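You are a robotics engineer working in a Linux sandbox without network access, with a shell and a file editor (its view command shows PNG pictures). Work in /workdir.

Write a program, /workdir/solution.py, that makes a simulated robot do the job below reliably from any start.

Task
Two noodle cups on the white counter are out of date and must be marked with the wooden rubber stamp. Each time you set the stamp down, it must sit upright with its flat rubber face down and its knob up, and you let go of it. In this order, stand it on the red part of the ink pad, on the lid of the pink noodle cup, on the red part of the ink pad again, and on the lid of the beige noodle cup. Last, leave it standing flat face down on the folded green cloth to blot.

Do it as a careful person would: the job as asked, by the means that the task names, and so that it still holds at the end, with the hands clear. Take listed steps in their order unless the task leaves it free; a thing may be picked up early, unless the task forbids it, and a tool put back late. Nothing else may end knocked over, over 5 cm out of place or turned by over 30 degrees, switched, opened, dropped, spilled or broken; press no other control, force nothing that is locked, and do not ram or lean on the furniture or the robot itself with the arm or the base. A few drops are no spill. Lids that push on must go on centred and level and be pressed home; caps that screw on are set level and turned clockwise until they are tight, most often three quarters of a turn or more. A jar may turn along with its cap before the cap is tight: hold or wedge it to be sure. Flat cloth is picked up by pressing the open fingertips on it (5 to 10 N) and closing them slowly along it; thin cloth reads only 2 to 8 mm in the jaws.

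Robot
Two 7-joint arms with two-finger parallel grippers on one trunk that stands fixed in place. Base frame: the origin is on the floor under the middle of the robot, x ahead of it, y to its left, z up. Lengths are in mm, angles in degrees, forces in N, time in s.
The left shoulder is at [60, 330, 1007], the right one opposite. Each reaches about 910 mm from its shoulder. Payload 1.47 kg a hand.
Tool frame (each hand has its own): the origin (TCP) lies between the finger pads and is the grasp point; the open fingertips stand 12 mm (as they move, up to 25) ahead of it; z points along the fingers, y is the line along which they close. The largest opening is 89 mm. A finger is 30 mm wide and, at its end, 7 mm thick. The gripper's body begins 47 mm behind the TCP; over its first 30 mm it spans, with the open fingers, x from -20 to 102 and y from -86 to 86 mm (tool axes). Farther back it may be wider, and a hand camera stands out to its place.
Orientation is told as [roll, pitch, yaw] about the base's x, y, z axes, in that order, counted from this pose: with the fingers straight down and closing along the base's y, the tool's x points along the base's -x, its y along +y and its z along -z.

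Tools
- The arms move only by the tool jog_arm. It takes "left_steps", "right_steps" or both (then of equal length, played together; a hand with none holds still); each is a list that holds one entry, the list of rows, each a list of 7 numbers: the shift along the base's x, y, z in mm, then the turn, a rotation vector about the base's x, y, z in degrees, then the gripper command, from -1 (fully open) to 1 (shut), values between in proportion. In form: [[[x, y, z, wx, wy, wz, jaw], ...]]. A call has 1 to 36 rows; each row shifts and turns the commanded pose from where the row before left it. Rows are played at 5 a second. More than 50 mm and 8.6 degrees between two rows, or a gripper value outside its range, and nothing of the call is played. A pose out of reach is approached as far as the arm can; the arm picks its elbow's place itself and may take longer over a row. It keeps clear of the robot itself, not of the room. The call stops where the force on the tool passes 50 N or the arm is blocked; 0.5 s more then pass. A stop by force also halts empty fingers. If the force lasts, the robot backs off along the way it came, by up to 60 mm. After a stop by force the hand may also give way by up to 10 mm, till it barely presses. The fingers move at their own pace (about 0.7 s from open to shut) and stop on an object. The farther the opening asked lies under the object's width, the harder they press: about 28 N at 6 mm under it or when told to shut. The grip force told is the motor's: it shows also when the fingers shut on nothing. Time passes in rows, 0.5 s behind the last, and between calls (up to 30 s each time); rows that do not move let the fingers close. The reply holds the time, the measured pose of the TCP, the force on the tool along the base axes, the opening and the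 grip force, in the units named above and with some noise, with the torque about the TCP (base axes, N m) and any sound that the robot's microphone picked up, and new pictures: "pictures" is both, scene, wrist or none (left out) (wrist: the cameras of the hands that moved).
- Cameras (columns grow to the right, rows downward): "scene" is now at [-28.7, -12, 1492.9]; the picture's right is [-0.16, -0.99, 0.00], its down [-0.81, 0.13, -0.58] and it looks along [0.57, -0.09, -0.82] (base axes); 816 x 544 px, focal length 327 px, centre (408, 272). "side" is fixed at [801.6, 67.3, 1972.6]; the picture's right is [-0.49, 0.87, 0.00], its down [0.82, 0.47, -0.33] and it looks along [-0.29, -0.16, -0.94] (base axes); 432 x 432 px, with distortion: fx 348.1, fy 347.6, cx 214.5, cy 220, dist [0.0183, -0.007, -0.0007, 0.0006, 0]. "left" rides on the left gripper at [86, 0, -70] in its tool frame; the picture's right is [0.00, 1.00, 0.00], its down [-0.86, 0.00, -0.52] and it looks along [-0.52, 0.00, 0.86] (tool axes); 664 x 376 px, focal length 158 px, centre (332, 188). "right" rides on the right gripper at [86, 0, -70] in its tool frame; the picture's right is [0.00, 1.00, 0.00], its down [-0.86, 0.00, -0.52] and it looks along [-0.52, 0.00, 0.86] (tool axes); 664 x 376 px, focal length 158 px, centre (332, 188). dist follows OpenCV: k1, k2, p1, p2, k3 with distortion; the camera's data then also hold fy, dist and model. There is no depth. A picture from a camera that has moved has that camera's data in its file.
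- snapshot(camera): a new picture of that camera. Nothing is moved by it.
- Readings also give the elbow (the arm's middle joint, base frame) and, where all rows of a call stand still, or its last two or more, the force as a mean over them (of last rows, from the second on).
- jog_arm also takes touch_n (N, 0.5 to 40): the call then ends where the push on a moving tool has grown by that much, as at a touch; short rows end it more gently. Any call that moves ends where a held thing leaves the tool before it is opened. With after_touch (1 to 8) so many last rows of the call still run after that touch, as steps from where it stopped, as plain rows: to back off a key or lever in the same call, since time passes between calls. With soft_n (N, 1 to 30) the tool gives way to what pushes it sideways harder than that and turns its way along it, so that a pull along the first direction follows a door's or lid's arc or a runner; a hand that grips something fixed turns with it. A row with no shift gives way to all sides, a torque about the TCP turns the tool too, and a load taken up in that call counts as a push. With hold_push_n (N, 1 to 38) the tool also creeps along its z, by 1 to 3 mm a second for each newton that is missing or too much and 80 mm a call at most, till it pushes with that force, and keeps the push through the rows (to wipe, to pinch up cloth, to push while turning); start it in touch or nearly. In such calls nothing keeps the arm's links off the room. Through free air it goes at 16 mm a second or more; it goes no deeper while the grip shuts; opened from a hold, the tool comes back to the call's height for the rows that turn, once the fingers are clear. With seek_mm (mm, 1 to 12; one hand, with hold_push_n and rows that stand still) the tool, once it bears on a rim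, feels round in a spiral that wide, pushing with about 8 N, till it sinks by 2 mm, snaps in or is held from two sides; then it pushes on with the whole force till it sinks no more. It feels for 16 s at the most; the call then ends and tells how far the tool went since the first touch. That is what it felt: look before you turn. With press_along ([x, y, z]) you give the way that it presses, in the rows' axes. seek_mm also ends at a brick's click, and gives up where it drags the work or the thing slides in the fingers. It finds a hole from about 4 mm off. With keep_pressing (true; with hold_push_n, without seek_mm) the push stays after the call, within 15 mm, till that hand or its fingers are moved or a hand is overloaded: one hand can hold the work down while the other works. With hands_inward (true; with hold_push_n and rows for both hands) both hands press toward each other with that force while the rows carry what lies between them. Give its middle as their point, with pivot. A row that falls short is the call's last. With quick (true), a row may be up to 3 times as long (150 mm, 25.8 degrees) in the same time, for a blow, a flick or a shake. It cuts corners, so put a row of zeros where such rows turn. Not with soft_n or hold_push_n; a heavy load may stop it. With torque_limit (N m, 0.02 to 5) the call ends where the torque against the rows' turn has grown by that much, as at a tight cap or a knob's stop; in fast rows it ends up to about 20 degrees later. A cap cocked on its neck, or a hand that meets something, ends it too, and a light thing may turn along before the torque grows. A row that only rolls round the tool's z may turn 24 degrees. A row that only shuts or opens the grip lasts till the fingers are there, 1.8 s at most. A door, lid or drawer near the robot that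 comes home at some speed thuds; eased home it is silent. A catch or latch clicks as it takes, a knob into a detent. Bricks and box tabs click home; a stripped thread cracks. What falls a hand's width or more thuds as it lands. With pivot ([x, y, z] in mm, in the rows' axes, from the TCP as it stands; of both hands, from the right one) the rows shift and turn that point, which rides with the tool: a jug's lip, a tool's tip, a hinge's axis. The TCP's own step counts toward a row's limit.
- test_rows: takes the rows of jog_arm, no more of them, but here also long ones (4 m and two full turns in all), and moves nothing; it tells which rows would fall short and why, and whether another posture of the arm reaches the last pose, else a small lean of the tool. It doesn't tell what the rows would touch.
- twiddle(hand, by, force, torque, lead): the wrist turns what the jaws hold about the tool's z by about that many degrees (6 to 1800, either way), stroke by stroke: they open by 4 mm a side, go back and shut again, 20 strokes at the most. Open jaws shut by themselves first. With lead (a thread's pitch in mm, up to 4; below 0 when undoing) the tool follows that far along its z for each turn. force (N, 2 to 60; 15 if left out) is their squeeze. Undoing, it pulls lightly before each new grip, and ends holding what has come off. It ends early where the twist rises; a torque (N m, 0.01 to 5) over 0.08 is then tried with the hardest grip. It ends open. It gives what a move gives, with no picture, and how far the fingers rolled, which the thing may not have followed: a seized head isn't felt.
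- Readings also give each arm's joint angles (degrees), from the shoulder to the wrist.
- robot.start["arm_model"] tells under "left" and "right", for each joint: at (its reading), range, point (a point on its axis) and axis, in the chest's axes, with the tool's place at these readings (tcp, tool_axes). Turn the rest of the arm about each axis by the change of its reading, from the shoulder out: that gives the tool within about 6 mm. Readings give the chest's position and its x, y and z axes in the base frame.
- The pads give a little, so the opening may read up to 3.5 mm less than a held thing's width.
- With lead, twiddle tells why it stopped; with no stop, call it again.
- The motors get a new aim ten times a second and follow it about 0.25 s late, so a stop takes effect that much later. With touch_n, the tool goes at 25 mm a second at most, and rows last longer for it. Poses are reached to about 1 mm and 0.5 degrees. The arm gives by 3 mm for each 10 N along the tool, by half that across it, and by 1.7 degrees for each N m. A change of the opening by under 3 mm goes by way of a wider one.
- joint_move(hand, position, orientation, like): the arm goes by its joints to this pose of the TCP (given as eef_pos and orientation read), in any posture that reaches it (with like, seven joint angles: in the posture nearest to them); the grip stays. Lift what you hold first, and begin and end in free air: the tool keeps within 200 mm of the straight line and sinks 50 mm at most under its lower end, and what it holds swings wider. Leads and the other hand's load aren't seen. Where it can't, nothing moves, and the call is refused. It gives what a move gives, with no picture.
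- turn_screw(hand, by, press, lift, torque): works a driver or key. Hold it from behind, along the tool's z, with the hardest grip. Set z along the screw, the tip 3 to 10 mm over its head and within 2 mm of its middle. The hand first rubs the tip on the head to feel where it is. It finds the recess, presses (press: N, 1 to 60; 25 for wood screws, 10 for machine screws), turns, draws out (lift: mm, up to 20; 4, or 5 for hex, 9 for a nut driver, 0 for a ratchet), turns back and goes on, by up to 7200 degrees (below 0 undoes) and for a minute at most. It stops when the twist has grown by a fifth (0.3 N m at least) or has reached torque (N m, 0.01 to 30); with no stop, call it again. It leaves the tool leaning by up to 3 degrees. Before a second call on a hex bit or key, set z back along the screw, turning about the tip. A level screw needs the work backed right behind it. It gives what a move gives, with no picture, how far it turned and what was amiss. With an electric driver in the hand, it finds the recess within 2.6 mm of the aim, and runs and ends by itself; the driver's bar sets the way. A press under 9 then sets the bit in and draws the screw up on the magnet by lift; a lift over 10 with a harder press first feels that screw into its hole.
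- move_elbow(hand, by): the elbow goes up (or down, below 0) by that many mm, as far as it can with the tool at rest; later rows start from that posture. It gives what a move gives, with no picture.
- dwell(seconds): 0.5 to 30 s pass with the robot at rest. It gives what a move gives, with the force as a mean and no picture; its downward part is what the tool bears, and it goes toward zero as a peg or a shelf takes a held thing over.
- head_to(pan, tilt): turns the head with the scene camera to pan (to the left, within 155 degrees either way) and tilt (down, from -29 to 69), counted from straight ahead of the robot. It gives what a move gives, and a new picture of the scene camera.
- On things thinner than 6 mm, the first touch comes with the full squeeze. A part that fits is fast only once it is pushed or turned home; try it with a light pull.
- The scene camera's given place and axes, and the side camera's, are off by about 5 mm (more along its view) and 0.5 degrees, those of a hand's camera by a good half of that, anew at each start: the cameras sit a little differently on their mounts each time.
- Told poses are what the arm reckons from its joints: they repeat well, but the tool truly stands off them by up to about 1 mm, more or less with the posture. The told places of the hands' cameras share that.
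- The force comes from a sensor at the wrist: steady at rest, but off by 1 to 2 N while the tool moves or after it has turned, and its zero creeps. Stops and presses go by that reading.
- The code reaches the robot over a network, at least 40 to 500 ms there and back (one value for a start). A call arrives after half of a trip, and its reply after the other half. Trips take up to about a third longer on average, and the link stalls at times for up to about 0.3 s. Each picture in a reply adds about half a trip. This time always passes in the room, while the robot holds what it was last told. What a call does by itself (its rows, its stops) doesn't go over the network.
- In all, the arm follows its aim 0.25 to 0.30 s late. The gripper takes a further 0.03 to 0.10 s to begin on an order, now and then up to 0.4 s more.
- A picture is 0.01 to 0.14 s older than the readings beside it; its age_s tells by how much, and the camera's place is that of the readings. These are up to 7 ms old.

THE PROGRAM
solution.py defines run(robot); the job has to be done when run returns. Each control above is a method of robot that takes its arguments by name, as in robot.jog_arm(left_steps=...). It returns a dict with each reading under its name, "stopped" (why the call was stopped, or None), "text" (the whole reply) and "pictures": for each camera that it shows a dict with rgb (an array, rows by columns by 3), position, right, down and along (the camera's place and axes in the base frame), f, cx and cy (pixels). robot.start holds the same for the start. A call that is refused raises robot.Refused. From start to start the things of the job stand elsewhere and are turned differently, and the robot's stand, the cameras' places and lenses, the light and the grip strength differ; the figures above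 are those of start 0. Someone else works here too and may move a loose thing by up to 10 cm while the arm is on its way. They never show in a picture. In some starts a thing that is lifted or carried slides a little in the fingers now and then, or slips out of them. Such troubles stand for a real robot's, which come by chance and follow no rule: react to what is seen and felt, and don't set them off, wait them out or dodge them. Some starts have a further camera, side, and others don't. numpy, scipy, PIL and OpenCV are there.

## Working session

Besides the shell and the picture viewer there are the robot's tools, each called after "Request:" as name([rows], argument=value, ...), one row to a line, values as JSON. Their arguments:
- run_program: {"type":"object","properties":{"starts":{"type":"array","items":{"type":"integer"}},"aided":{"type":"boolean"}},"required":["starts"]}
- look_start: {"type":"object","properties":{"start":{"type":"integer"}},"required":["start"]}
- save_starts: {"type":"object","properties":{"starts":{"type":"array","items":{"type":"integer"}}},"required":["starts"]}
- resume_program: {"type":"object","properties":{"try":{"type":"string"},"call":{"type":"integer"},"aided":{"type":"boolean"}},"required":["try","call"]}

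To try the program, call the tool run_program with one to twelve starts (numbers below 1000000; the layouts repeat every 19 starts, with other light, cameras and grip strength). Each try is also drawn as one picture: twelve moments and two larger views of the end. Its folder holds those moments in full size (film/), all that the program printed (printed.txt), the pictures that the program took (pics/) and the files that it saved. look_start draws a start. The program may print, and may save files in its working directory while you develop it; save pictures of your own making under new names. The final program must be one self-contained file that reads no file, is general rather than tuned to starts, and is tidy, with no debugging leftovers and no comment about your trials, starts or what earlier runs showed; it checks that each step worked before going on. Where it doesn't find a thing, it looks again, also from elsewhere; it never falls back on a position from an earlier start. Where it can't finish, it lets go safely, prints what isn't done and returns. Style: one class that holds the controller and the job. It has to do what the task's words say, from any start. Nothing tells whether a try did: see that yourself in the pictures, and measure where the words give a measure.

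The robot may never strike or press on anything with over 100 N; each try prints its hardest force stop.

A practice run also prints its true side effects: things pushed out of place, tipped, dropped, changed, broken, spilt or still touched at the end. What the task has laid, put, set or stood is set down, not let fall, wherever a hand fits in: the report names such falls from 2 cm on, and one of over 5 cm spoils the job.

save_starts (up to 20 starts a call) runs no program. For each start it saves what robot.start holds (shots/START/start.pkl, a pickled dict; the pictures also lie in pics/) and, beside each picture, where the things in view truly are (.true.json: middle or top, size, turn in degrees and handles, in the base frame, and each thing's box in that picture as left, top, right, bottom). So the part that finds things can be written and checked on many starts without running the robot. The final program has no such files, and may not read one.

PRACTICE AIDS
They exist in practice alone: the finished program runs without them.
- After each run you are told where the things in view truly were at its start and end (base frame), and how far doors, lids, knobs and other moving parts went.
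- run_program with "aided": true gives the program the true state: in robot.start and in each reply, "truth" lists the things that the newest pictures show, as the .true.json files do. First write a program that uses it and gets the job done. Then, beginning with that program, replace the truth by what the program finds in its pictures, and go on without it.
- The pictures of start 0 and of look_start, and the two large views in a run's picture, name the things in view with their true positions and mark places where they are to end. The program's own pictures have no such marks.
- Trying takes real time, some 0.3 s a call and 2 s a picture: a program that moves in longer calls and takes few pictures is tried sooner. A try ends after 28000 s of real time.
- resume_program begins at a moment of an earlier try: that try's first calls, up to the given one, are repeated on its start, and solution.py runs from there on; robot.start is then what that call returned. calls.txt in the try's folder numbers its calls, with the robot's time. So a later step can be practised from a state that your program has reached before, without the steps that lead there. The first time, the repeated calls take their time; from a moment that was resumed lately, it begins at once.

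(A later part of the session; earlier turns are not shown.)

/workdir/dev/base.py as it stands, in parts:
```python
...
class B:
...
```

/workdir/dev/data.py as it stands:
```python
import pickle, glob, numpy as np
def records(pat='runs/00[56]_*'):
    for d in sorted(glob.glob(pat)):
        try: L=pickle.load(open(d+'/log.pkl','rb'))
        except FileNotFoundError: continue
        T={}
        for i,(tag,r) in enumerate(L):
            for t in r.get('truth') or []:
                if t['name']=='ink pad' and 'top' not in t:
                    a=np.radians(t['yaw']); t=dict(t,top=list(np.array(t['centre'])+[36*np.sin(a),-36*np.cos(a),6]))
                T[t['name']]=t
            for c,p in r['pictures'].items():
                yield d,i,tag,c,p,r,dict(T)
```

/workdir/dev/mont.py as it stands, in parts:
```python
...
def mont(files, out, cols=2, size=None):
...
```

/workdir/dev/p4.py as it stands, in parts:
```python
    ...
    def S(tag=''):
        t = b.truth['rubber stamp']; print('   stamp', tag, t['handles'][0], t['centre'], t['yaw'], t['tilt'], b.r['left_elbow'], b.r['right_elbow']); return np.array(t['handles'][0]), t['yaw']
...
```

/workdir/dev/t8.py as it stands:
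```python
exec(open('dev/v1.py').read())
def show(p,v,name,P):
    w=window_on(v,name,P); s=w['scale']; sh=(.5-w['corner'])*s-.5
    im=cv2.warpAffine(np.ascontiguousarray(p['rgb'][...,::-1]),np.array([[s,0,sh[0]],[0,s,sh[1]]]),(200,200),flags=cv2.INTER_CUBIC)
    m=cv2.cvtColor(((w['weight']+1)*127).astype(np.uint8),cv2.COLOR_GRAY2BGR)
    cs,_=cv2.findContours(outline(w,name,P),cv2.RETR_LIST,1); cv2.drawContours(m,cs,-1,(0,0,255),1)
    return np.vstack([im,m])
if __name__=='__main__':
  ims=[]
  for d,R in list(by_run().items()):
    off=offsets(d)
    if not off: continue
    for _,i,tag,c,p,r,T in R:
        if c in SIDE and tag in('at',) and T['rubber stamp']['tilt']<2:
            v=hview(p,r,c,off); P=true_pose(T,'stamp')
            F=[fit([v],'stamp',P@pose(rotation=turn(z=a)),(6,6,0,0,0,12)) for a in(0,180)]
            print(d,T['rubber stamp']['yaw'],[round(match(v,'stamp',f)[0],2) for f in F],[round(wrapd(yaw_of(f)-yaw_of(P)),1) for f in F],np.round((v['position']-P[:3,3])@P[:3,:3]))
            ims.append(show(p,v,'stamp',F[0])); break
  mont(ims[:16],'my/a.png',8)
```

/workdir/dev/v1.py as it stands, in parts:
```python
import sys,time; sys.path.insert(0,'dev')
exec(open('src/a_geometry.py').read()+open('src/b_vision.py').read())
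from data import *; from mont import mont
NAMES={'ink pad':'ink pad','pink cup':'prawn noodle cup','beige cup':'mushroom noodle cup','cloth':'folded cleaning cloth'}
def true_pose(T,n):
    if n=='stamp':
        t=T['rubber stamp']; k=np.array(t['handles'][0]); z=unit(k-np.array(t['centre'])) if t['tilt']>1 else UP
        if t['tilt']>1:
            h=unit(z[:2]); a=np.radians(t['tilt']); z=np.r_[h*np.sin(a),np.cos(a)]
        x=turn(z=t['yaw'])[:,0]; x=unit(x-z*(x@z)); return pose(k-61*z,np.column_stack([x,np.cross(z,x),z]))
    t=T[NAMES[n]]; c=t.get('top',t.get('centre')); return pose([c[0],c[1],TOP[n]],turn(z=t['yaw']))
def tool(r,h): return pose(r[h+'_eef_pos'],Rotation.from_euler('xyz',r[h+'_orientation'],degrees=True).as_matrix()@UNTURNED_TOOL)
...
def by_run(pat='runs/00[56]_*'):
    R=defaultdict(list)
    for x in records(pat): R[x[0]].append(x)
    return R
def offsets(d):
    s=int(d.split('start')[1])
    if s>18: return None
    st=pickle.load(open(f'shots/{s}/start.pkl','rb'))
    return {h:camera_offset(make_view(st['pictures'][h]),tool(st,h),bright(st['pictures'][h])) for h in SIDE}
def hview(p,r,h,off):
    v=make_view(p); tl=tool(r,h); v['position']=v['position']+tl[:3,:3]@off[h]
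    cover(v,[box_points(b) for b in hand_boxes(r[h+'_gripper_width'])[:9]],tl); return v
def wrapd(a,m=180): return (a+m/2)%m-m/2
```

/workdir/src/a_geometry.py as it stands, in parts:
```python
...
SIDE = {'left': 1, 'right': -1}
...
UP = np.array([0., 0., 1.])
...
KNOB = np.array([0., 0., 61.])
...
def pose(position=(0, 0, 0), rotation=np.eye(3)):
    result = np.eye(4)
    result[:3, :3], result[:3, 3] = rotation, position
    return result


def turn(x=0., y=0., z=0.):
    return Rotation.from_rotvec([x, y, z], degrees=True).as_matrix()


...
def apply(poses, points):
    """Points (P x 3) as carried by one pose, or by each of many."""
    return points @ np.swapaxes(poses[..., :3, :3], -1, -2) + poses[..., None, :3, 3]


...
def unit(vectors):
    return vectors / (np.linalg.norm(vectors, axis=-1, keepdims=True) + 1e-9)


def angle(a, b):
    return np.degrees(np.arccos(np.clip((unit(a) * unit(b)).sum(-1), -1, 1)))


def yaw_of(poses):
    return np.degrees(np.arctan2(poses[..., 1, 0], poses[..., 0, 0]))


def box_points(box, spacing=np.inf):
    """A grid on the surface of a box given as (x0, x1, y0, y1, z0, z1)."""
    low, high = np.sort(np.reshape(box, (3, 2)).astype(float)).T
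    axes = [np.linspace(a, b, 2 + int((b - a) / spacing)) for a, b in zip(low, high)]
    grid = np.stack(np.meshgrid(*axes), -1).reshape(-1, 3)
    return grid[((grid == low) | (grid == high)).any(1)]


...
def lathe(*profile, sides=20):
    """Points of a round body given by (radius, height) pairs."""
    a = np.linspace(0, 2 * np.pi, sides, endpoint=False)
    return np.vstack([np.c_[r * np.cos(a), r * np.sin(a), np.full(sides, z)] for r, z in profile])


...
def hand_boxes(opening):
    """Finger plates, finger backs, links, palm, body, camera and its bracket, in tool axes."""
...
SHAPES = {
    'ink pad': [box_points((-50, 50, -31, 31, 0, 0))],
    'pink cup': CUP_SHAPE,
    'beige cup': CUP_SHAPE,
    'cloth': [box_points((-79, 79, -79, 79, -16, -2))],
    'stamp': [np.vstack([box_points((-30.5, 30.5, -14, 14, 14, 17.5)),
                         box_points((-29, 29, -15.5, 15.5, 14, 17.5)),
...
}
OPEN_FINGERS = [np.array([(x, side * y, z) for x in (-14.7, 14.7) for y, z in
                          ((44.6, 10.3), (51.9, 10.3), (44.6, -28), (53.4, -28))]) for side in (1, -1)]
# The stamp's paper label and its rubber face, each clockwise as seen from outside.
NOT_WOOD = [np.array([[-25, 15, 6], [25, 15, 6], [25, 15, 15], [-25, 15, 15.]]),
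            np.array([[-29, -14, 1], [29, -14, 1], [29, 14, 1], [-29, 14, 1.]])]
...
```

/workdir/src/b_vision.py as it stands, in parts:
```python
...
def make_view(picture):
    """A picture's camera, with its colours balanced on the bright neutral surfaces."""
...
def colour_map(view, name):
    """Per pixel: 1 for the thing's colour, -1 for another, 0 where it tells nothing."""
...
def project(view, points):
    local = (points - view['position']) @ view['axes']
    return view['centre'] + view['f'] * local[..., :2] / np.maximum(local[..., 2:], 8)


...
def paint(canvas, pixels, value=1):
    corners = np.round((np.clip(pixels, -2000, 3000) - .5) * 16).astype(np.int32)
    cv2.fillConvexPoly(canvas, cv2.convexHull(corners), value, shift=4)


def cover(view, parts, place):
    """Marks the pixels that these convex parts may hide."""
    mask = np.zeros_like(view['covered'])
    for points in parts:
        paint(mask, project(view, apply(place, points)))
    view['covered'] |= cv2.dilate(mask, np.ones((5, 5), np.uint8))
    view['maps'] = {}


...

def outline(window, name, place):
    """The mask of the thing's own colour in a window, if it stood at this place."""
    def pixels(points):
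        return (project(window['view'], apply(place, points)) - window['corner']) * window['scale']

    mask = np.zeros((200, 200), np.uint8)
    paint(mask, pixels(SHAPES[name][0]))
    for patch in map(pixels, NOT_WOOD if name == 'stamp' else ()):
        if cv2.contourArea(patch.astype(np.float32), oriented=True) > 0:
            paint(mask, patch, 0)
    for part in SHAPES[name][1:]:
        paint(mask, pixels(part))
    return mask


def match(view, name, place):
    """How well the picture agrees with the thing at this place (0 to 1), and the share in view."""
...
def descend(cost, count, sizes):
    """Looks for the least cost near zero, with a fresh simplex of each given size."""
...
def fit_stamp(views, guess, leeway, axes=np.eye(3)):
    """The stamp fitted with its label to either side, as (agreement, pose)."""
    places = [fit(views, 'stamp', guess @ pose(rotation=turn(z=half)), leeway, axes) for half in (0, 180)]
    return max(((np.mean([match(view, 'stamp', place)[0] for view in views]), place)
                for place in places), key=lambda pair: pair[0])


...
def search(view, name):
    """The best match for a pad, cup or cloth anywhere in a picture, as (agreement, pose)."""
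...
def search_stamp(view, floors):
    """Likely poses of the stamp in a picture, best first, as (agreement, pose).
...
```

```bash
cd /workdir && cat > dev/t9.py <<'EOF'
__name__='x'
exec(open('dev/t8.py').read())
rng=np.random.default_rng(0)
E=defaultdict(list); bad=[]; ims=[]
for d,R in by_run().items():
    off=offsets(d)
    if not off: continue
    for _,i,tag,c,p,r,T in R:
        if c in SIDE and tag in('lift','look','low') and r[c+'_gripper_width']>20:
            v=hview(p,r,c,off); P=true_pose(T,'stamp'); tl=tool(r,c)
            k=apply(P,KNOB[None])[0]; S=turn(*rng.normal(0,5,3)); G=pose(k-S@k+tl[:3,:3]@(rng.normal(0,2,3)*[1,0,1]),S)@P
            t=time.time(); a,F=fit_stamp([v],G,(2.5,1.5,2.5,8,8,8),tl[:3,:3]); t=time.time()-t
            hd=unit(np.r_[tl[:2,0]+tl[:2,2],0]); sd=np.cross(UP,hd)
            e=F[:3,3]-P[:3,3]; dz=np.degrees(F[:3,2]-P[:3,2]); row=[e@hd,e@sd,e[2],dz@hd,dz@sd,wrapd(yaw_of(F)-yaw_of(P)),a,t]
            E[tag].append(row)
            if np.hypot(*row[3:5])>5 or a<.6: bad.append((np.hypot(*row[3:5]),d,i,tag,T['rubber stamp']['tilt'],np.round(row,1),show(p,v,'stamp',F)))
np.set_printoptions(suppress=True,linewidth=150)
for k in sorted(E): print(k,len(E[k]),'mean',np.round(np.mean(E[k],0),2),'sd',np.round(np.std(E[k],0)[:7],2),'min a',round(min(x[6] for x in E[k]),2))
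bad.sort(key=lambda b:-b[0]); print(len(bad))
for b in bad[:8]: print(b[1:-1])
if bad: mont([b[-1] for b in bad[:8]],'my/a.png',8)
EOF
python3 dev/t9.py
```

```text
lift 90 mean [-0.81  0.45 -0.56  1.91 -0.37 -0.52  0.96  0.11] sd [3.23 3.2  1.77 2.78 2.4  2.76 0.02] min a 0.89
look 89 mean [-1.14  0.34 -0.68  2.27 -0.33  0.15  0.97  0.1 ] sd [1.9  3.07 1.52 1.43 2.29 2.39 0.02] min a 0.9
low 89 mean [-0.11  0.16 -0.93  1.12 -0.11  0.34  0.96  0.1 ] sd [2.97 3.02 1.92 2.44 2.22 2.83 0.03] min a 0.88
39
('runs/006_start18', 38, 'lift', 0, array([ 17.5,   3.9,  -0.5, -14.1,  -2.1,  -2.8,   0.9,   0.3]))
('runs/005_start11', 38, 'lift', 0, array([ 14.3,  -2.1,  -2. , -11.4,   1.6,  -5.6,   0.9,   0.1]))
('runs/005_start11', 32, 'low', 1, array([13.5,  0.8,  1. , -9.7,  0.1, -5.6,  0.9,  0.1]))
('runs/006_start16', 39, 'look', 4, array([-0.3, -9.7,  1. ,  0.6,  8.5,  6.3,  0.9,  0.1]))
('runs/005_start10', 14, 'lift', 0, array([-3.9, -9.4, -1.7,  3.2,  7.5,  1.4,  1. ,  0.1]))
('runs/006_start18', 6, 'lift', 0, array([ -0.8,   8.3,  -0.8,   2.6,  -7.5, -14.3,   0.9,   0.1]))
('runs/005_start4', 6, 'lift', 0, array([-6.9,  3.4,  1.8,  7.5, -1.9,  0.9,  1. ,  0.1]))
('runs/005_start10', 24, 'low', 1, array([-4.5, -7.1, -0.3,  3.8,  6.3,  1.1,  1. ,  0.1]))
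```

View /workdir/my/a.png

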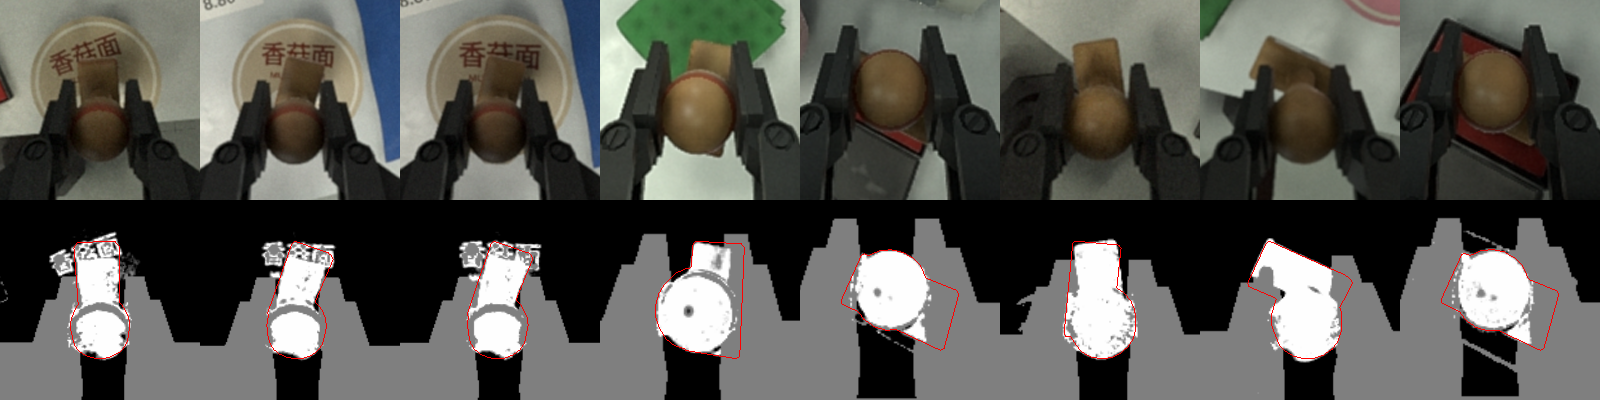

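```bash
cd /workdir && python3 - <<'EOF'
b=open('src/b_vision.py').read()
old=b[b.index("def cover("):b.index("def outline(")]
b=b.replace(old,'''def cover(view, parts, place, brightest=np.inf):
    """Marks the pixels that these convex parts may hide, but for those too bright for them."""
    mask = np.zeros_like(view['covered'])
    for points in parts:
        paint(mask, project(view, apply(place, points)))
    mask = cv2.dilate(mask, np.ones((5, 5), np.uint8)) & (view['value'] < brightest)
    view['covered'] |= cv2.dilate(mask, np.ones((3, 3), np.uint8))
    view['maps'] = {}


def window_on(view, name, place):
    """An enlarged cut of the colour map round the thing; pixels off the picture tell nothing."""
    pixels = project(view, apply(place, np.vstack(SHAPES[name])))
    low, high = pixels.min(0), pixels.max(0)
    size = np.clip((high - low).max(), 8, 600)
    corner, scale = (low + high) / 2 - .85 * size, 200 / (1.7 * size)
    shift = (.5 - corner) * scale - .5
    warp = np.array([[scale, 0, shift[0]], [0, scale, shift[1]]])
    weight = cv2.warpAffine(colour_map(view, name), warp, (200, 200))
    if name == 'stamp':  # thin streaks of its colour are print on a cup
        solid = cv2.morphologyEx(weight, cv2.MORPH_OPEN, np.ones((7, 7), np.uint8))
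        weight = np.minimum(weight, np.maximum(solid, 0))
    return {'view': view, 'corner': corner, 'scale': scale, 'weight': weight,
            'open': cv2.warpAffine(1 - view['covered'], warp, (200, 200))}


''')
open('src/b_vision.py','w').write(b)
s=open('dev/v1.py').read()
s=s.replace("cover(v,[box_points(b) for b in hand_boxes(r[h+'_gripper_width'])[:9]],tl); return v","B=[box_points(b) for b in hand_boxes(r[h+'_gripper_width'])]; cover(v,B[:8],tl,.42); cover(v,B[8:9],tl); return v")
open('dev/v1.py','w').write(s)
EOF
cat > dev/t9.py <<'EOF'
__name__='x'
exec(open('dev/t8.py').read())
E=defaultdict(list); bad=[]; ims=[]
def err(F,P,tl):
    hd=unit(np.r_[tl[:2,0]+tl[:2,2],0]); sd=np.cross(UP,hd)
    e=F[:3,3]-P[:3,3]; dz=np.degrees(F[:3,2]-P[:3,2]); return [e@hd,e@sd,e[2],dz@hd,dz@sd,wrapd(yaw_of(F)-yaw_of(P))]
np.set_printoptions(suppress=True,linewidth=150)
for d,R in by_run().items():
    off=offsets(d)
    if not off: continue
    for _,i,tag,c,p,r,T in R:
        if c in SIDE and tag=='at':
            v=hview(p,r,c,off); P=true_pose(T,'stamp'); held=np.linalg.inv(tool(r,c))@fit_stamp([v],P,(6,6,0,0,0,12))[1]
            held[1,3]-=apply(held,KNOB[None])[0,1]
        if c in SIDE and tag in('lift','look','low') and r[c+'_gripper_width']>20:
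            v=hview(p,r,c,off); P=true_pose(T,'stamp'); tl=tool(r,c); G=tl@held
            a,F=fit_stamp([v],G,(2,1,2,5,5,5),tl[:3,:3]); a0=max(match(v,'stamp',G@pose(rotation=turn(z=z)))[0] for z in(0,180))
            e0,e1=err(G,P,tl),err(F,P,tl); E[tag,0].append(e0); E[tag,1].append(e1)
            t0,t1=np.hypot(*e0[3:5]),np.hypot(*e1[3:5])
            if max(t0,t1)>4.5: print(d[5:],i,tag,'tilt err keep %.1f refit %.1f'%(t0,t1),'agree %.3f %.3f'%(a0,a),'change %.1f'%angle(F[:3,2],G[:3,2]),'tool tilt %.0f'%angle(tl[:3,2],-UP)); bad.append((t1,show(p,v,'stamp',F)))
for k in sorted(E): print(k,len(E[k]),'mean',np.round(np.mean(E[k],0),2),'sd',np.round(np.std(E[k],0),2))
bad.sort(key=lambda b:-b[0]); print(len(bad))
if bad: mont([b[-1] for b in bad[:8]],'my/a.png',8)
EOF
python3 dev/t9.py
```

```text
005_start0 7 look tilt err keep 7.9 refit 3.1 agree 0.908 0.994 change 6.1 tool tilt 25
005_start0 8 low tilt err keep 7.2 refit 1.9 agree 0.926 0.997 change 7.2 tool tilt 25
005_start10 6 lift tilt err keep 0.1 refit 6.0 agree 0.912 0.975 change 6.0 tool tilt 35
005_start10 47 lift tilt err keep 0.4 refit 5.1 agree 0.846 0.933 change 4.9 tool tilt 25
005_start11 7 look tilt err keep 3.6 refit 5.6 agree 0.924 0.938 change 3.1 tool tilt 25
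005_start11 47 lift tilt err keep 0.1 refit 5.8 agree 0.825 0.924 change 5.9 tool tilt 25
005_start11 48 look tilt err keep 5.1 refit 6.3 agree 0.871 0.944 change 4.8 tool tilt 25
005_start11 49 low tilt err keep 5.1 refit 5.5 agree 0.909 0.957 change 3.9 tool tilt 25
005_start4 7 look tilt err keep 0.3 refit 4.8 agree 0.943 0.975 change 4.9 tool tilt 15
005_start5 8 low tilt err keep 4.8 refit 2.5 agree 0.933 0.989 change 4.6 tool tilt 25
005_start5 16 low tilt err keep 2.0 refit 4.7 agree 0.965 0.994 change 2.8 tool tilt 25
005_start7 6 lift tilt err keep 0.1 refit 6.2 agree 0.878 0.970 change 6.2 tool tilt 25
005_start9 6 lift tilt err keep 0.4 refit 5.2 agree 0.872 0.950 change 5.4 tool tilt 25
005_start9 31 look tilt err keep 0.4 refit 5.0 agree 0.926 0.968 change 4.7 tool tilt 25
006_start14 7 look tilt err keep 0.2 refit 6.0 agree 0.869 0.962 change 6.1 tool tilt 25
006_start14 8 low tilt err keep 2.0 refit 7.2 agree 0.914 0.970 change 5.8 tool tilt 25
006_start14 23 look tilt err keep 4.4 refit 4.6 agree 0.784 0.942 change 7.0 tool tilt 30
006_start14 32 low tilt err keep 0.2 refit 4.6 agree 0.899 0.956 change 4.6 tool tilt 25
006_start15 6 lift tilt err keep 0.2 refit 7.4 agree 0.831 0.952 change 7.5 tool tilt 30
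006_start15 7 look tilt err keep 0.3 refit 6.6 agree 0.855 0.958 change 6.9 tool tilt 30
006_start15 8 low tilt err keep 0.2 refit 6.1 agree 0.855 0.956 change 6.2 tool tilt 30
006_start15 15 look tilt err keep 0.2 refit 6.3 agree 0.864 0.964 change 6.2 tool tilt 30
006_start15 16 low tilt err keep 0.3 refit 5.4 agree 0.872 0.961 change 5.7 tool tilt 30
006_start15 22 lift tilt err keep 0.8 refit 6.0 agree 0.849 0.956 change 5.9 tool tilt 30
006_start15 23 look tilt err keep 0.7 refit 5.7 agree 0.828 0.936 change 5.1 tool tilt 30
006_start15 48 lift tilt err keep 0.3 refit 6.8 agree 0.852 0.957 change 6.5 tool tilt 25
006_start15 49 look tilt err keep 0.7 refit 5.8 agree 0.875 0.964 change 5.3 tool tilt 25
006_start15 50 low tilt err keep 0.4 refit 4.7 agree 0.889 0.964 change 4.3 tool tilt 25
006_start16 15 look tilt err keep 0.6 refit 4.5 agree 0.907 0.958 change 3.9 tool tilt 25
006_start16 31 look tilt err keep 4.5 refit 1.9 agree 0.839 0.953 change 5.0 tool tilt 25
006_start16 40 low tilt err keep 4.8 refit 4.9 agree 0.842 0.952 change 9.7 tool tilt 45
006_start18 6 lift tilt err keep 0.3 refit 4.8 agree 0.893 0.959 change 4.9 tool tilt 25
006_start18 8 low tilt err keep 4.8 refit 1.5 agree 0.947 0.981 change 3.3 tool tilt 25
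006_start18 15 look tilt err keep 3.7 refit 4.8 agree 0.840 0.973 change 7.0 tool tilt 30
006_start18 31 look tilt err keep 4.7 refit 3.6 agree 0.884 0.948 change 3.5 tool tilt 25
006_start18 47 lift tilt err keep 0.3 refit 4.9 agree 0.901 0.961 change 5.0 tool tilt 25
('lift', 0) 90 mean [ 0.92  0.14  0.02  0.09 -0.06 -0.65] sd [1.62 0.73 0.61 0.35 0.46 1.55]
('lift', 1) 90 mean [-1.28  0.35 -0.55  2.51 -0.37 -0.3 ] sd [2.09 2.19 0.72 1.51 1.38 1.49]
('look', 0) 89 mean [ 1.07  0.27  0.03  0.18 -0.21 -0.69] sd [1.63 1.64 0.69 0.66 1.55 1.59]
('look', 1) 89 mean [-1.24  0.47 -0.6   2.61 -0.54 -0.29] sd [2.07 2.37 0.77 1.44 1.53 1.79]
('low', 0) 89 mean [ 0.98  0.36 -0.06  0.27 -0.3  -0.71] sd [1.59 1.85 0.69 0.69 1.78 1.6 ]
('low', 1) 89 mean [-0.56  0.21 -0.47  2.02 -0.29 -0.11] sd [2.25 2.23 0.71 1.48 1.47 1.28]
36
```

```bash
cd /workdir && cat > dev/t10.py <<'EOF'
exec(open('dev/v1.py').read())
np.set_printoptions(suppress=True,linewidth=150)
def shape(q):
    a,b,zt,c,d,r,zr,top,r2=q
    return [np.vstack([box_points((-a,a,-b+1.5,b-1.5,zt-3.5,zt)),box_points((-a+1.5,a-1.5,-b,b,zt-3.5,zt)),box_points((-c,c,-d,d,3,zt))]),
            lathe((8.5,zt),(7.7,37),sides=10), lathe((7.7,37),(r*.955,zr-6),(r,zr),(r2,zr+8),(8,top-2),(.5,top))]
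D=defaultdict(list); OFF={}
for d,R in by_run().items():
    off=offsets(d)
    if not off: continue
    for _,i,tag,c,p,r,T in R:
        if c in SIDE and tag in('over','pre','at','lift','look','free') and T['rubber stamp']['tilt']<1 and i%2==0:
            v=hview(p,r,c,off); P=true_pose(T,'stamp')@pose(rotation=turn(z=180)); w=window_on(v,'stamp',P); w['view']={k:v[k] for k in('position','axes','f','centre')}
            D[d,c].append((w,P,tool(r,c),v['position'].copy(),outline(w,'stamp',P).sum()))
D={k:v for k,v in D.items() if len(v)>5}
X={k:np.zeros(3) for k in D}
def cost(k,x):
    c=0
    for w,P,tl,p0,A in D[k]:
        w['view']['position']=p0+tl[:3,:3]@x; c-=np.vdot(w['weight'],outline(w,'stamp',P))/A
    return c/len(D[k])
q=np.array([30.5,15.5,17.5,29,14,15.7,62,77.5,13.7])
for it in range(3):
    for k in D: X[k]=X[k]+descend(lambda x:cost(k,X[k]+x),3,(1.5,-.7))
    print('resid cam',np.round(np.mean(list(X.values()),0),2),np.round(np.std(list(X.values()),0),2),np.mean([cost(k,X[k]) for k in D]))
    def f(x):
        SHAPES['stamp']=shape(q+x); return np.mean([cost(k,X[k]) for k in D])*10+.002*x@x
    x=descend(f,9,(1,)); q=q+x; f(0*x); print(np.round(q,1),flush=True)
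EOF
time python3 dev/t10.py
```

```text
resid cam [ 2.62  0.03 -3.29] [1.62 1.59 1.31] -0.703595789986331
[30.6 14.4 17.5 29.7 14.1 15.2 61.2 78.  14.2]
resid cam [ 2.32  0.01 -3.08] [1.41 1.6  1.21] -0.709150010332944
[30.5 14.5 17.  29.7 13.9 15.  61.1 78.1 14.2]
resid cam [ 2.14  0.01 -2.92] [1.38 1.59 1.17] -0.7097693214202371
[30.5 14.5 17.  29.7 13.9 15.  61.1 78.1 14.2]
real	0m59.459s
user	0m57.916s
sys	0m1.517s
```

```bash
cd /workdir && sed -i 's/^    def f(x):/    M=np.mean(list(X.values()),0); X={k:v-M for k,v in X.items()}\n    def f(x):/; s/range(3):/range(3):/; s/x=descend(f,9,(1,))/x=descend(f,9,(1.5,-.7))/' dev/t10.py && time python3 dev/t10.py
```

```text
resid cam [ 2.62  0.03 -3.29] [1.62 1.59 1.31] -0.703595789986331
[29.9 14.2 16.6 29.1 13.7 15.3 62.2 77.2 12.1]
resid cam [-0.14  0.01  0.03] [1.56 1.6  1.13] -0.7091528636513296
[30.  14.2 15.9 29.4 13.7 15.1 63.2 77.  11.3]
resid cam [-0.11 -0.03  0.1 ] [1.47 1.6  1.03] -0.7102981651661628
[30.1 14.2 15.4 29.5 13.5 15.  63.9 77.  10.8]
real	1m22.670s
user	1m20.446s
sys	0m1.424s
```

```bash
cd /workdir && python3 - <<'EOF'
a=open('src/a_geometry.py').read()
old=a[a.index("    'stamp': [np.vstack"):a.index("}\nOPEN_FINGERS")]
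a=a.replace(old,"""    'stamp': [box_points((-29.7, 29.7, -13.8, 13.8, 3, 16.5)),
              lathe((8.5, 16), (7.7, 37), sides=10),
              lathe((7.7, 37), (14.4, 56.5), (15.1, 62.5), (12.3, 70.5), (8, 75), (.5, 77))],
""")
a=a.replace("[[-25, 15, 6], [25, 15, 6], [25, 15, 15], [-25, 15, 15.]]","[[-25, 14, 6], [25, 14, 6], [25, 14, 14], [-25, 14, 14.]]")
open('src/a_geometry.py','w').write(a)
EOF
python3 dev/t7.py | cut -c1-140 | head -16;  python3 dev/t9.py
```

```text
('at', 'beige') 17 mean [0.15 0.07 0.03 0.94 1.   0.07] sd [1.29 1.4  1.75 0.02] min a 0.9
('at', 'counter') 22 mean [ 0.26 -0.01 -0.48  0.96  1.    0.06] sd [0.98 1.49 1.09 0.02] min a 0.91
('at', 'pad') 34 mean [ 0.4   0.09 -0.34  0.98  1.    0.06] sd [1.15 1.52 0.91 0.01] min a 0.96
('at', 'pink') 17 mean [-0.34 -0.02  0.02  0.97  1.    0.07] sd [1.37 1.73 1.09 0.01] min a 0.96
('free', 'beige') 17 mean [-0.15  0.42  0.49  0.9   1.    0.07] sd [1.36 1.66 1.07 0.03] min a 0.84
('free', 'cloth') 16 mean [-0.15  0.18 -0.31  0.98  1.    0.06] sd [1.32 1.96 0.92 0.  ] min a 0.97
('free', 'counter') 5 mean [ 0.81 -0.17 -0.36  0.97  1.    0.06] sd [0.68 1.07 1.22 0.01] min a 0.95
('free', 'pad') 34 mean [-0.33  0.06 -0.3   0.98  1.    0.06] sd [1.48 1.59 0.98 0.01] min a 0.96
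('free', 'pink') 17 mean [-0.47  0.22 -0.26  0.96  1.    0.06] sd [1.35 1.83 1.48 0.01] min a 0.94
('over', 'beige') 1 mean [-0.46 -1.61  0.39  0.94  1.    0.06] sd [0. 0. 0. 0.] min a 0.94
('over', 'counter') 22 mean [ 0.16 -0.03 -0.57  0.95  1.    0.07] sd [1.08 1.68 0.97 0.03] min a 0.89
('over', 'pad') 3 mean [ 1.55  0.03 -0.15  0.98  1.    0.06] sd [0.43 0.76 0.44 0.01] min a 0.97
('pre', 'beige') 17 mean [-0.31  0.09  0.68  0.88  1.    0.06] sd [1.22 1.54 1.37 0.03] min a 0.83
('pre', 'counter') 22 mean [-0.13 -0.03 -0.4   0.97  1.    0.06] sd [1.03 1.55 0.99 0.01] min a 0.94
('pre', 'pad') 34 mean [-0.25  0.18 -0.27  0.98  1.    0.06] sd [1.27 1.59 1.07 0.01] min a 0.96
('pre', 'pink') 17 mean [-0.52  0.28  0.12  0.96  1.    0.06] sd [1.34 1.92 1.41 0.01] min a 0.95
005_start0 7 look tilt err keep 7.9 refit 1.7 agree 0.921 0.993 change 6.6 tool tilt 25
005_start0 8 low tilt err keep 7.2 refit 0.7 agree 0.942 0.995 change 7.9 tool tilt 25
005_start10 47 lift tilt err keep 0.4 refit 4.9 agree 0.862 0.929 change 4.8 tool tilt 25
005_start11 48 look tilt err keep 5.1 refit 4.8 agree 0.908 0.950 change 3.7 tool tilt 25
005_start11 49 low tilt err keep 5.1 refit 3.8 agree 0.926 0.959 change 3.4 tool tilt 25
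005_start4 8 low tilt err keep 0.3 refit 4.6 agree 0.926 0.973 change 4.7 tool tilt 15
005_start5 8 low tilt err keep 4.8 refit 3.6 agree 0.933 0.986 change 6.0 tool tilt 25
006_start14 8 low tilt err keep 2.0 refit 4.7 agree 0.912 0.962 change 3.6 tool tilt 25
006_start16 31 look tilt err keep 4.5 refit 1.9 agree 0.843 0.963 change 3.8 tool tilt 25
006_start16 40 low tilt err keep 4.8 refit 2.5 agree 0.865 0.957 change 7.3 tool tilt 45
006_start18 8 low tilt err keep 4.8 refit 2.3 agree 0.932 0.963 change 2.6 tool tilt 25
006_start18 31 look tilt err keep 4.7 refit 3.9 agree 0.914 0.960 change 2.8 tool tilt 25
('lift', 0) 90 mean [-0.04  0.14  0.02  0.09 -0.06 -0.34] sd [1.46 0.73 0.61 0.35 0.46 1.19]
('lift', 1) 90 mean [-0.61  0.39 -0.06  1.11 -0.41 -0.51] sd [1.96 1.95 0.81 1.3  1.18 1.22]
('look', 0) 89 mean [ 0.11  0.27  0.03  0.18 -0.21 -0.4 ] sd [1.48 1.64 0.69 0.66 1.55 1.29]
('look', 1) 89 mean [-0.62  0.53 -0.04  1.31 -0.56 -0.43] sd [1.83 2.04 0.81 1.22 1.26 1.14]
('low', 0) 89 mean [ 0.02  0.36 -0.06  0.27 -0.3  -0.42] sd [1.43 1.85 0.69 0.69 1.78 1.34]
('low', 1) 89 mean [-0.16  0.34  0.04  0.86 -0.39 -0.33] sd [2.08 2.05 0.81 1.3  1.35 1.29]
12
```

```bash
cd /workdir && cat > dev/t11.py <<'EOF'
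__name__='x'
exec(open('dev/t8.py').read())
np.set_printoptions(suppress=True,linewidth=150)
E=defaultdict(list); bad=[]
for d,R in by_run().items():
    for _,i,tag,c,p,r,T in R:
        if c=='scene' and tag in('scene',):
            v=make_view(p)
            for n in NAMES:
                t=time.time(); a,F=search(v,n); t=time.time()-t; P=true_pose(T,n)
                if F is None: print(d,n,'none'); continue
                e=F[:3,3]-P[:3,3]; row=[e[0],e[1],0 if n in CUPS else wrapd(yaw_of(F)-yaw_of(P),180 if n=='ink pad' else 90),a,t]; E[n].append(row)
                bad.append((a,n,d,np.round(row,2),show(p,v,n,F)))
            t=time.time(); L=search_stamp(v,[(800,lambda p:True)]); t=time.time()-t; P=true_pose(T,'stamp')
            if not L: print(d,'no stamp'); continue
            a,F=L[0]; e=F[:3,3]-P[:3,3]; oth=[x for x in L if np.linalg.norm(x[1][:2,3]-P[:2,3])>70]; ly=[x for x in L if x[1][2,2]<.9]
            row=[e[0],e[1],wrapd(yaw_of(F)-yaw_of(P)),a,t]; print(d[5:],'stamp',np.round(row,2),'up' if F[2,2]>.9 else 'LYING','other',[(round(float(x[0]),2),np.round(x[1][:2,3])) for x in oth[:1]],'lying',round(float(ly[0][0]),2),len(L))
            bad.append((a,'stamp',d,np.round(row,2),show(p,v,'stamp',F)))
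for k in sorted(E): print(k,len(E[k]),'mean',np.round(np.mean(E[k],0),2),'sd',np.round(np.std(E[k],0),2),'min a',round(min(x[3] for x in E[k]),2))
ims=[]
for n in list(NAMES)+['stamp']:
    B=sorted([b for b in bad if b[1]==n],key=lambda b:b[0])[:3]
    for b in B: print(b[1:4]); ims.append(b[-1])
mont(ims,'my/a.png',8)
EOF
python3 dev/t11.py
```

```text
005_start0 stamp [-4.02 -4.94  0.83  0.85  0.4 ] up other [(0.66, array([ 687., -555.]))] lying 0.79 15
005_start10 stamp [ 5.54  1.16 -2.9   0.91  0.4 ] up other [(0.51, array([ 876., -431.]))] lying 0.79 15
005_start11 stamp [-4.28 -2.46  1.37  0.84  0.42] up other [(0.33, array([ 861., -584.]))] lying 0.66 15
005_start12 stamp [-4.06 -2.35  4.88  0.9   0.59] up other [(0.62, array([503., 462.]))] lying 0.77 20
005_start4 stamp [ 5.4  -5.33  3.16  0.84  0.29] up other [(0.52, array([ 694., -436.]))] lying 0.63 10
005_start5 stamp [ 1.91 -3.74  6.34  0.9   0.91] up other [(0.81, array([513., 471.]))] lying 0.77 20
005_start6 stamp [ -6.19 -15.53  -0.93   0.88   0.47] up other [(0.6, array([ 712., -408.]))] lying 0.68 10
005_start7 stamp [ 0.3   3.48 -0.59  0.79  0.3 ] up other [(0.51, array([ 802., -554.]))] lying 0.69 10
005_start8 stamp [-9.29 -0.09 -3.8   0.92  0.56] up other [(0.57, array([ 714., -248.]))] lying 0.76 20
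005_start9 stamp [10.52 -3.14 -2.89  0.9   0.46] up other [(0.56, array([ 620., -323.]))] lying 0.73 15
006_start1 stamp [-2.95  0.83  3.81  0.92  0.28] up other [(0.42, array([ 840., -378.]))] lying 0.66 10
006_start13 stamp [ 8.96 -0.48  3.77  0.91  0.61] up other [(0.48, array([ 766., -517.]))] lying 0.69 20
006_start14 stamp [ 1.26  4.88 -1.12  0.96  0.42] up other [(0.59, array([ 654., -445.]))] lying 0.68 15
006_start15 stamp [-4.92 -4.64 -1.1   0.85  0.29] up other [(0.67, array([ 750., -342.]))] lying 0.79 10
006_start16 stamp [ 6.66 -3.26 -6.07  0.9   0.27] up other [(0.59, array([ 742., -302.]))] lying 0.72 10
006_start17 stamp [-6.81  5.64 -0.51  0.94  0.42] up other [(0.6, array([621., 520.]))] lying 0.84 15
006_start18 stamp [-0.96  5.45  0.31  0.94  0.62] up other [(0.59, array([535., 473.]))] lying 0.72 20
006_start21 stamp [-2.78 10.68  2.69  0.89  0.67] up other [(0.59, array([ 693., -384.]))] lying 0.78 15
beige cup 18 mean [ 0.88 -2.08  0.    0.96  0.02] sd [6.67 7.11 0.   0.03 0.  ] min a 0.91
cloth 18 mean [-1.52 -2.25  0.6   0.91  0.03] sd [4.93 7.26 1.89 0.02 0.01] min a 0.87
ink pad 18 mean [-1.23 -1.14 -0.03  0.94  0.03] sd [5.95 5.82 0.78 0.02 0.01] min a 0.89
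pink cup 18 mean [ 2.83 -0.94  0.    0.98  0.02] sd [6.96 5.94 0.   0.02 0.  ] min a 0.93
('ink pad', 'runs/006_start13', array([10.87, -1.96,  1.21,  0.89,  0.03]))
('ink pad', 'runs/005_start9', array([12.36, -6.58, -0.24,  0.91,  0.03]))
('ink pad', 'runs/005_start7', array([-1.71,  2.21,  1.14,  0.92,  0.04]))
('pink cup', 'runs/005_start4', array([11.46, -7.32,  0.  ,  0.93,  0.02]))
('pink cup', 'runs/006_start21', array([ 0.01, 11.8 ,  0.  ,  0.94,  0.02]))
('pink cup', 'runs/006_start1', array([-1.6 ,  2.03,  0.  ,  0.96,  0.02]))
('beige cup', 'runs/006_start16', array([ 4.73, -3.43,  0.  ,  0.91,  0.02]))
('beige cup', 'runs/006_start21', array([-1.38, 11.36,  0.  ,  0.91,  0.03]))
('beige cup', 'runs/005_start6', array([ -2.52, -15.12,   0.  ,   0.91,   0.03]))
('cloth', 'runs/006_start15', array([-4.78, -6.88, -1.81,  0.87,  0.03]))
('cloth', 'runs/005_start8', array([-11.92,  -7.04,   6.68,   0.88,   0.03]))
('cloth', 'runs/005_start12', array([-5.9 , -6.21,  3.31,  0.88,  0.03]))
('stamp', 'runs/005_start7', array([ 0.3 ,  3.48, -0.59,  0.79,  0.3 ]))
('stamp', 'runs/005_start11', array([-4.28, -2.46,  1.37,  0.84,  0.42]))
('stamp', 'runs/005_start4', array([ 5.4 , -5.33,  3.16,  0.84,  0.29]))
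```

View /workdir/my/a.png

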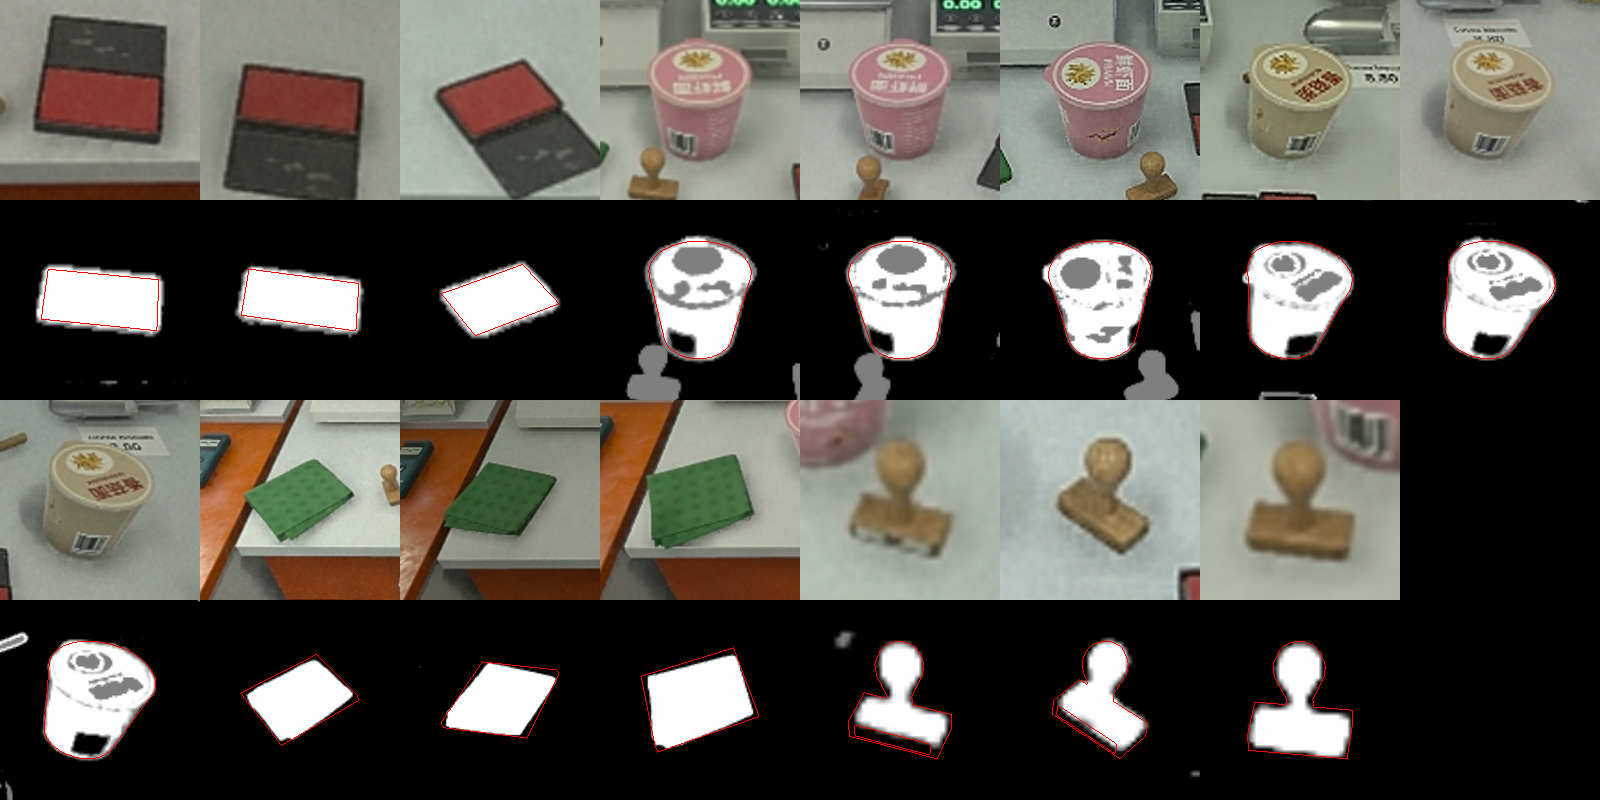

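```bash
cd /workdir && sed -i "s/'cloth': \[box_points((-79, 79, -79, 79, -16, -2))\]/'cloth': [box_points((-76, 76, -76, 76, -16, -3))]/" src/a_geometry.py && cat > dev/t12.py <<'EOF'
__name__='x'
exec(open('dev/t8.py').read())
np.set_printoptions(suppress=True,linewidth=150)
rows=[]
for d,R in by_run().items():
    off=offsets(d)
    if not off: continue
    for _,i,tag,c,p,r,T in R:
        if c in SIDE and tag in('over','look','low','free'):
            v=hview(p,r,c,off); S=true_pose(T,'stamp'); cover(v,SHAPES['stamp'],S)
            for n in NAMES:
                P=true_pose(T,n); a0,sh0=match(v,n,P); dist=np.linalg.norm(P[:3,3]-v['position'])
                a,F=search(v,n)
                if F is None: rows.append((d,i,tag,n,dist,sh0,a0,0,0,999,0,None)); continue
                e=np.linalg.norm(F[:2,3]-P[:2,3]); ey=0 if n!='ink pad' else wrapd(yaw_of(F)-yaw_of(P))
                rows.append((d,i,tag,n,dist,sh0,a0,a,match(v,n,F)[1],e,ey,show(p,v,n,F) if e>9 and a>.6 else None))
pickle.dump(rows,open('my/t12.pkl','wb'))
EOF
time python3 dev/t12.py; cat > dev/t13.py <<'EOF'
exec(open('dev/v1.py').read())
rows=pickle.load(open('my/t12.pkl','rb')); ims=[]
for n in NAMES:
    for lo,hi in((0,250),(250,350),(350,500),(500,2000)):
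      for s0,s1 in((.3,.6),(.6,2)):
        R=[r for r in rows if r[3]==n and lo<=r[4]<hi and s0<=r[5]<s1]
        if not R: continue
        ok=[r for r in R if r[7]>.7]; e=np.array([r[9] for r in ok] or [0])
        print(n,lo,hi,'shown',s0,len(R),'found',len(ok),'err med %.1f p95 %.1f max %.1f'%(np.median(e),np.percentile(e,95),e.max()),'yaw %.1f'%max([abs(r[10]) for r in ok] or [0]))
    B=sorted([r for r in rows if r[3]==n and r[-1] is not None and r[9]>15],key=lambda r:-r[7])[:4]
    for r in B: print('   bad',r[:3],np.round(r[4:11],2)); ims.append(r[-1])
mont(ims,'my/a.png',8)
EOF
python3 dev/t13.py
```

```text
ink pad 0 250 shown 0.3 47 found 47 err med 2.1 p95 3.8 max 25.0 yaw 1.2
ink pad 0 250 shown 0.6 2 found 2 err med 0.8 p95 1.1 max 1.2 yaw 0.2
ink pad 250 350 shown 0.3 6 found 6 err med 2.1 p95 3.8 max 4.3 yaw 0.5
ink pad 250 350 shown 0.6 70 found 69 err med 2.5 p95 5.2 max 389.0 yaw 7.0
ink pad 350 500 shown 0.3 11 found 11 err med 4.6 p95 25.1 max 31.7 yaw 85.4
ink pad 350 500 shown 0.6 57 found 54 err med 2.8 p95 5.2 max 23.9 yaw 54.8
ink pad 500 2000 shown 0.3 1 found 0 err med 0.0 p95 0.0 max 0.0 yaw 0.0
ink pad 500 2000 shown 0.6 13 found 9 err med 2.7 p95 5.9 max 6.6 yaw 1.1
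   bad ('runs/006_start18', 18, 'free') [ 4.4203e+02  3.3000e-01  8.8000e-01  9.9000e-01  3.9000e-01  3.1690e+01
 -8.5360e+01]
   bad ('runs/005_start11', 40, 'low') [227.98   0.44   0.93   0.98   0.42  25.04  -0.41]
   bad ('runs/005_start8', 23, 'look') [304.09   1.     0.94   0.96   0.39 388.98   7.01]
   bad ('runs/005_start8', 15, 'look') [368.54   0.53   0.98   0.9    0.53  18.48 -49.  ]
pink cup 0 250 shown 0.3 33 found 32 err med 2.7 p95 6.1 max 11.6 yaw 0.0
pink cup 0 250 shown 0.6 66 found 66 err med 2.3 p95 4.8 max 6.0 yaw 0.0
pink cup 250 350 shown 0.3 26 found 26 err med 3.7 p95 6.7 max 18.0 yaw 0.0
pink cup 250 350 shown 0.6 48 found 48 err med 2.8 p95 5.3 max 5.7 yaw 0.0
pink cup 350 500 shown 0.3 8 found 8 err med 5.4 p95 9.7 max 9.7 yaw 0.0
pink cup 350 500 shown 0.6 33 found 33 err med 3.5 p95 7.6 max 9.2 yaw 0.0
pink cup 500 2000 shown 0.3 8 found 7 err med 3.2 p95 8.9 max 9.8 yaw 0.0
pink cup 500 2000 shown 0.6 2 found 2 err med 5.9 p95 6.9 max 7.0 yaw 0.0
   bad ('runs/006_start13', 39, 'look') [318.63   0.35   0.66   0.91   0.38  18.01   0.  ]
   bad ('runs/005_start11', 32, 'low') [6.2504e+02 2.9000e-01 9.1000e-01 7.9000e-01 3.4000e-01 2.6150e+01
 0.0000e+00]
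beige cup 0 250 shown 0.3 30 found 29 err med 2.5 p95 5.7 max 9.0 yaw 0.0
beige cup 0 250 shown 0.6 51 found 51 err med 2.1 p95 4.7 max 6.4 yaw 0.0
beige cup 250 350 shown 0.3 9 found 7 err med 4.8 p95 7.5 max 8.4 yaw 0.0
beige cup 250 350 shown 0.6 17 found 17 err med 2.5 p95 5.0 max 6.4 yaw 0.0
beige cup 350 500 shown 0.3 10 found 9 err med 2.7 p95 6.5 max 6.9 yaw 0.0
beige cup 350 500 shown 0.6 32 found 32 err med 3.8 p95 8.8 max 12.8 yaw 0.0
beige cup 500 2000 shown 0.3 10 found 10 err med 6.3 p95 16.0 max 23.0 yaw 0.0
beige cup 500 2000 shown 0.6 2 found 2 err med 4.4 p95 6.9 max 7.2 yaw 0.0
   bad ('runs/005_start11', 16, 'low') [6.3044e+02 3.0000e-01 9.7000e-01 8.5000e-01 3.5000e-01 2.2960e+01
 0.0000e+00]
cloth 0 250 shown 0.3 12 found 12 err med 2.7 p95 5.1 max 5.6 yaw 0.0
cloth 0 250 shown 0.6 23 found 23 err med 3.2 p95 5.6 max 6.0 yaw 0.0
cloth 250 350 shown 0.3 3 found 3 err med 4.6 p95 4.8 max 4.9 yaw 0.0
cloth 250 350 shown 0.6 25 found 25 err med 3.7 p95 7.9 max 10.5 yaw 0.0
cloth 350 500 shown 0.3 9 found 5 err med 3.8 p95 4.0 max 4.0 yaw 0.0
cloth 350 500 shown 0.6 80 found 70 err med 5.1 p95 15.1 max 85.0 yaw 0.0
cloth 500 2000 shown 0.3 19 found 11 err med 8.1 p95 24.3 max 28.3 yaw 0.0
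cloth 500 2000 shown 0.6 48 found 37 err med 7.6 p95 20.8 max 30.7 yaw 0.0
   bad ('runs/005_start8', 31, 'look') [7.045e+02 3.100e-01 7.700e-01 9.700e-01 3.800e-01 1.529e+01 0.000e+00]
   bad ('runs/005_start0', 10, 'free') [477.51   0.7    0.86   0.96   0.63  18.6    0.  ]
   bad ('runs/006_start13', 39, 'look') [517.62   1.     0.77   0.93   1.    16.56   0.  ]
   bad ('runs/005_start0', 26, 'free') [493.69   0.74   0.74   0.85   0.62  27.92   0.  ]
real	0m41.937s
user	0m41.562s
sys	0m1.296s
```

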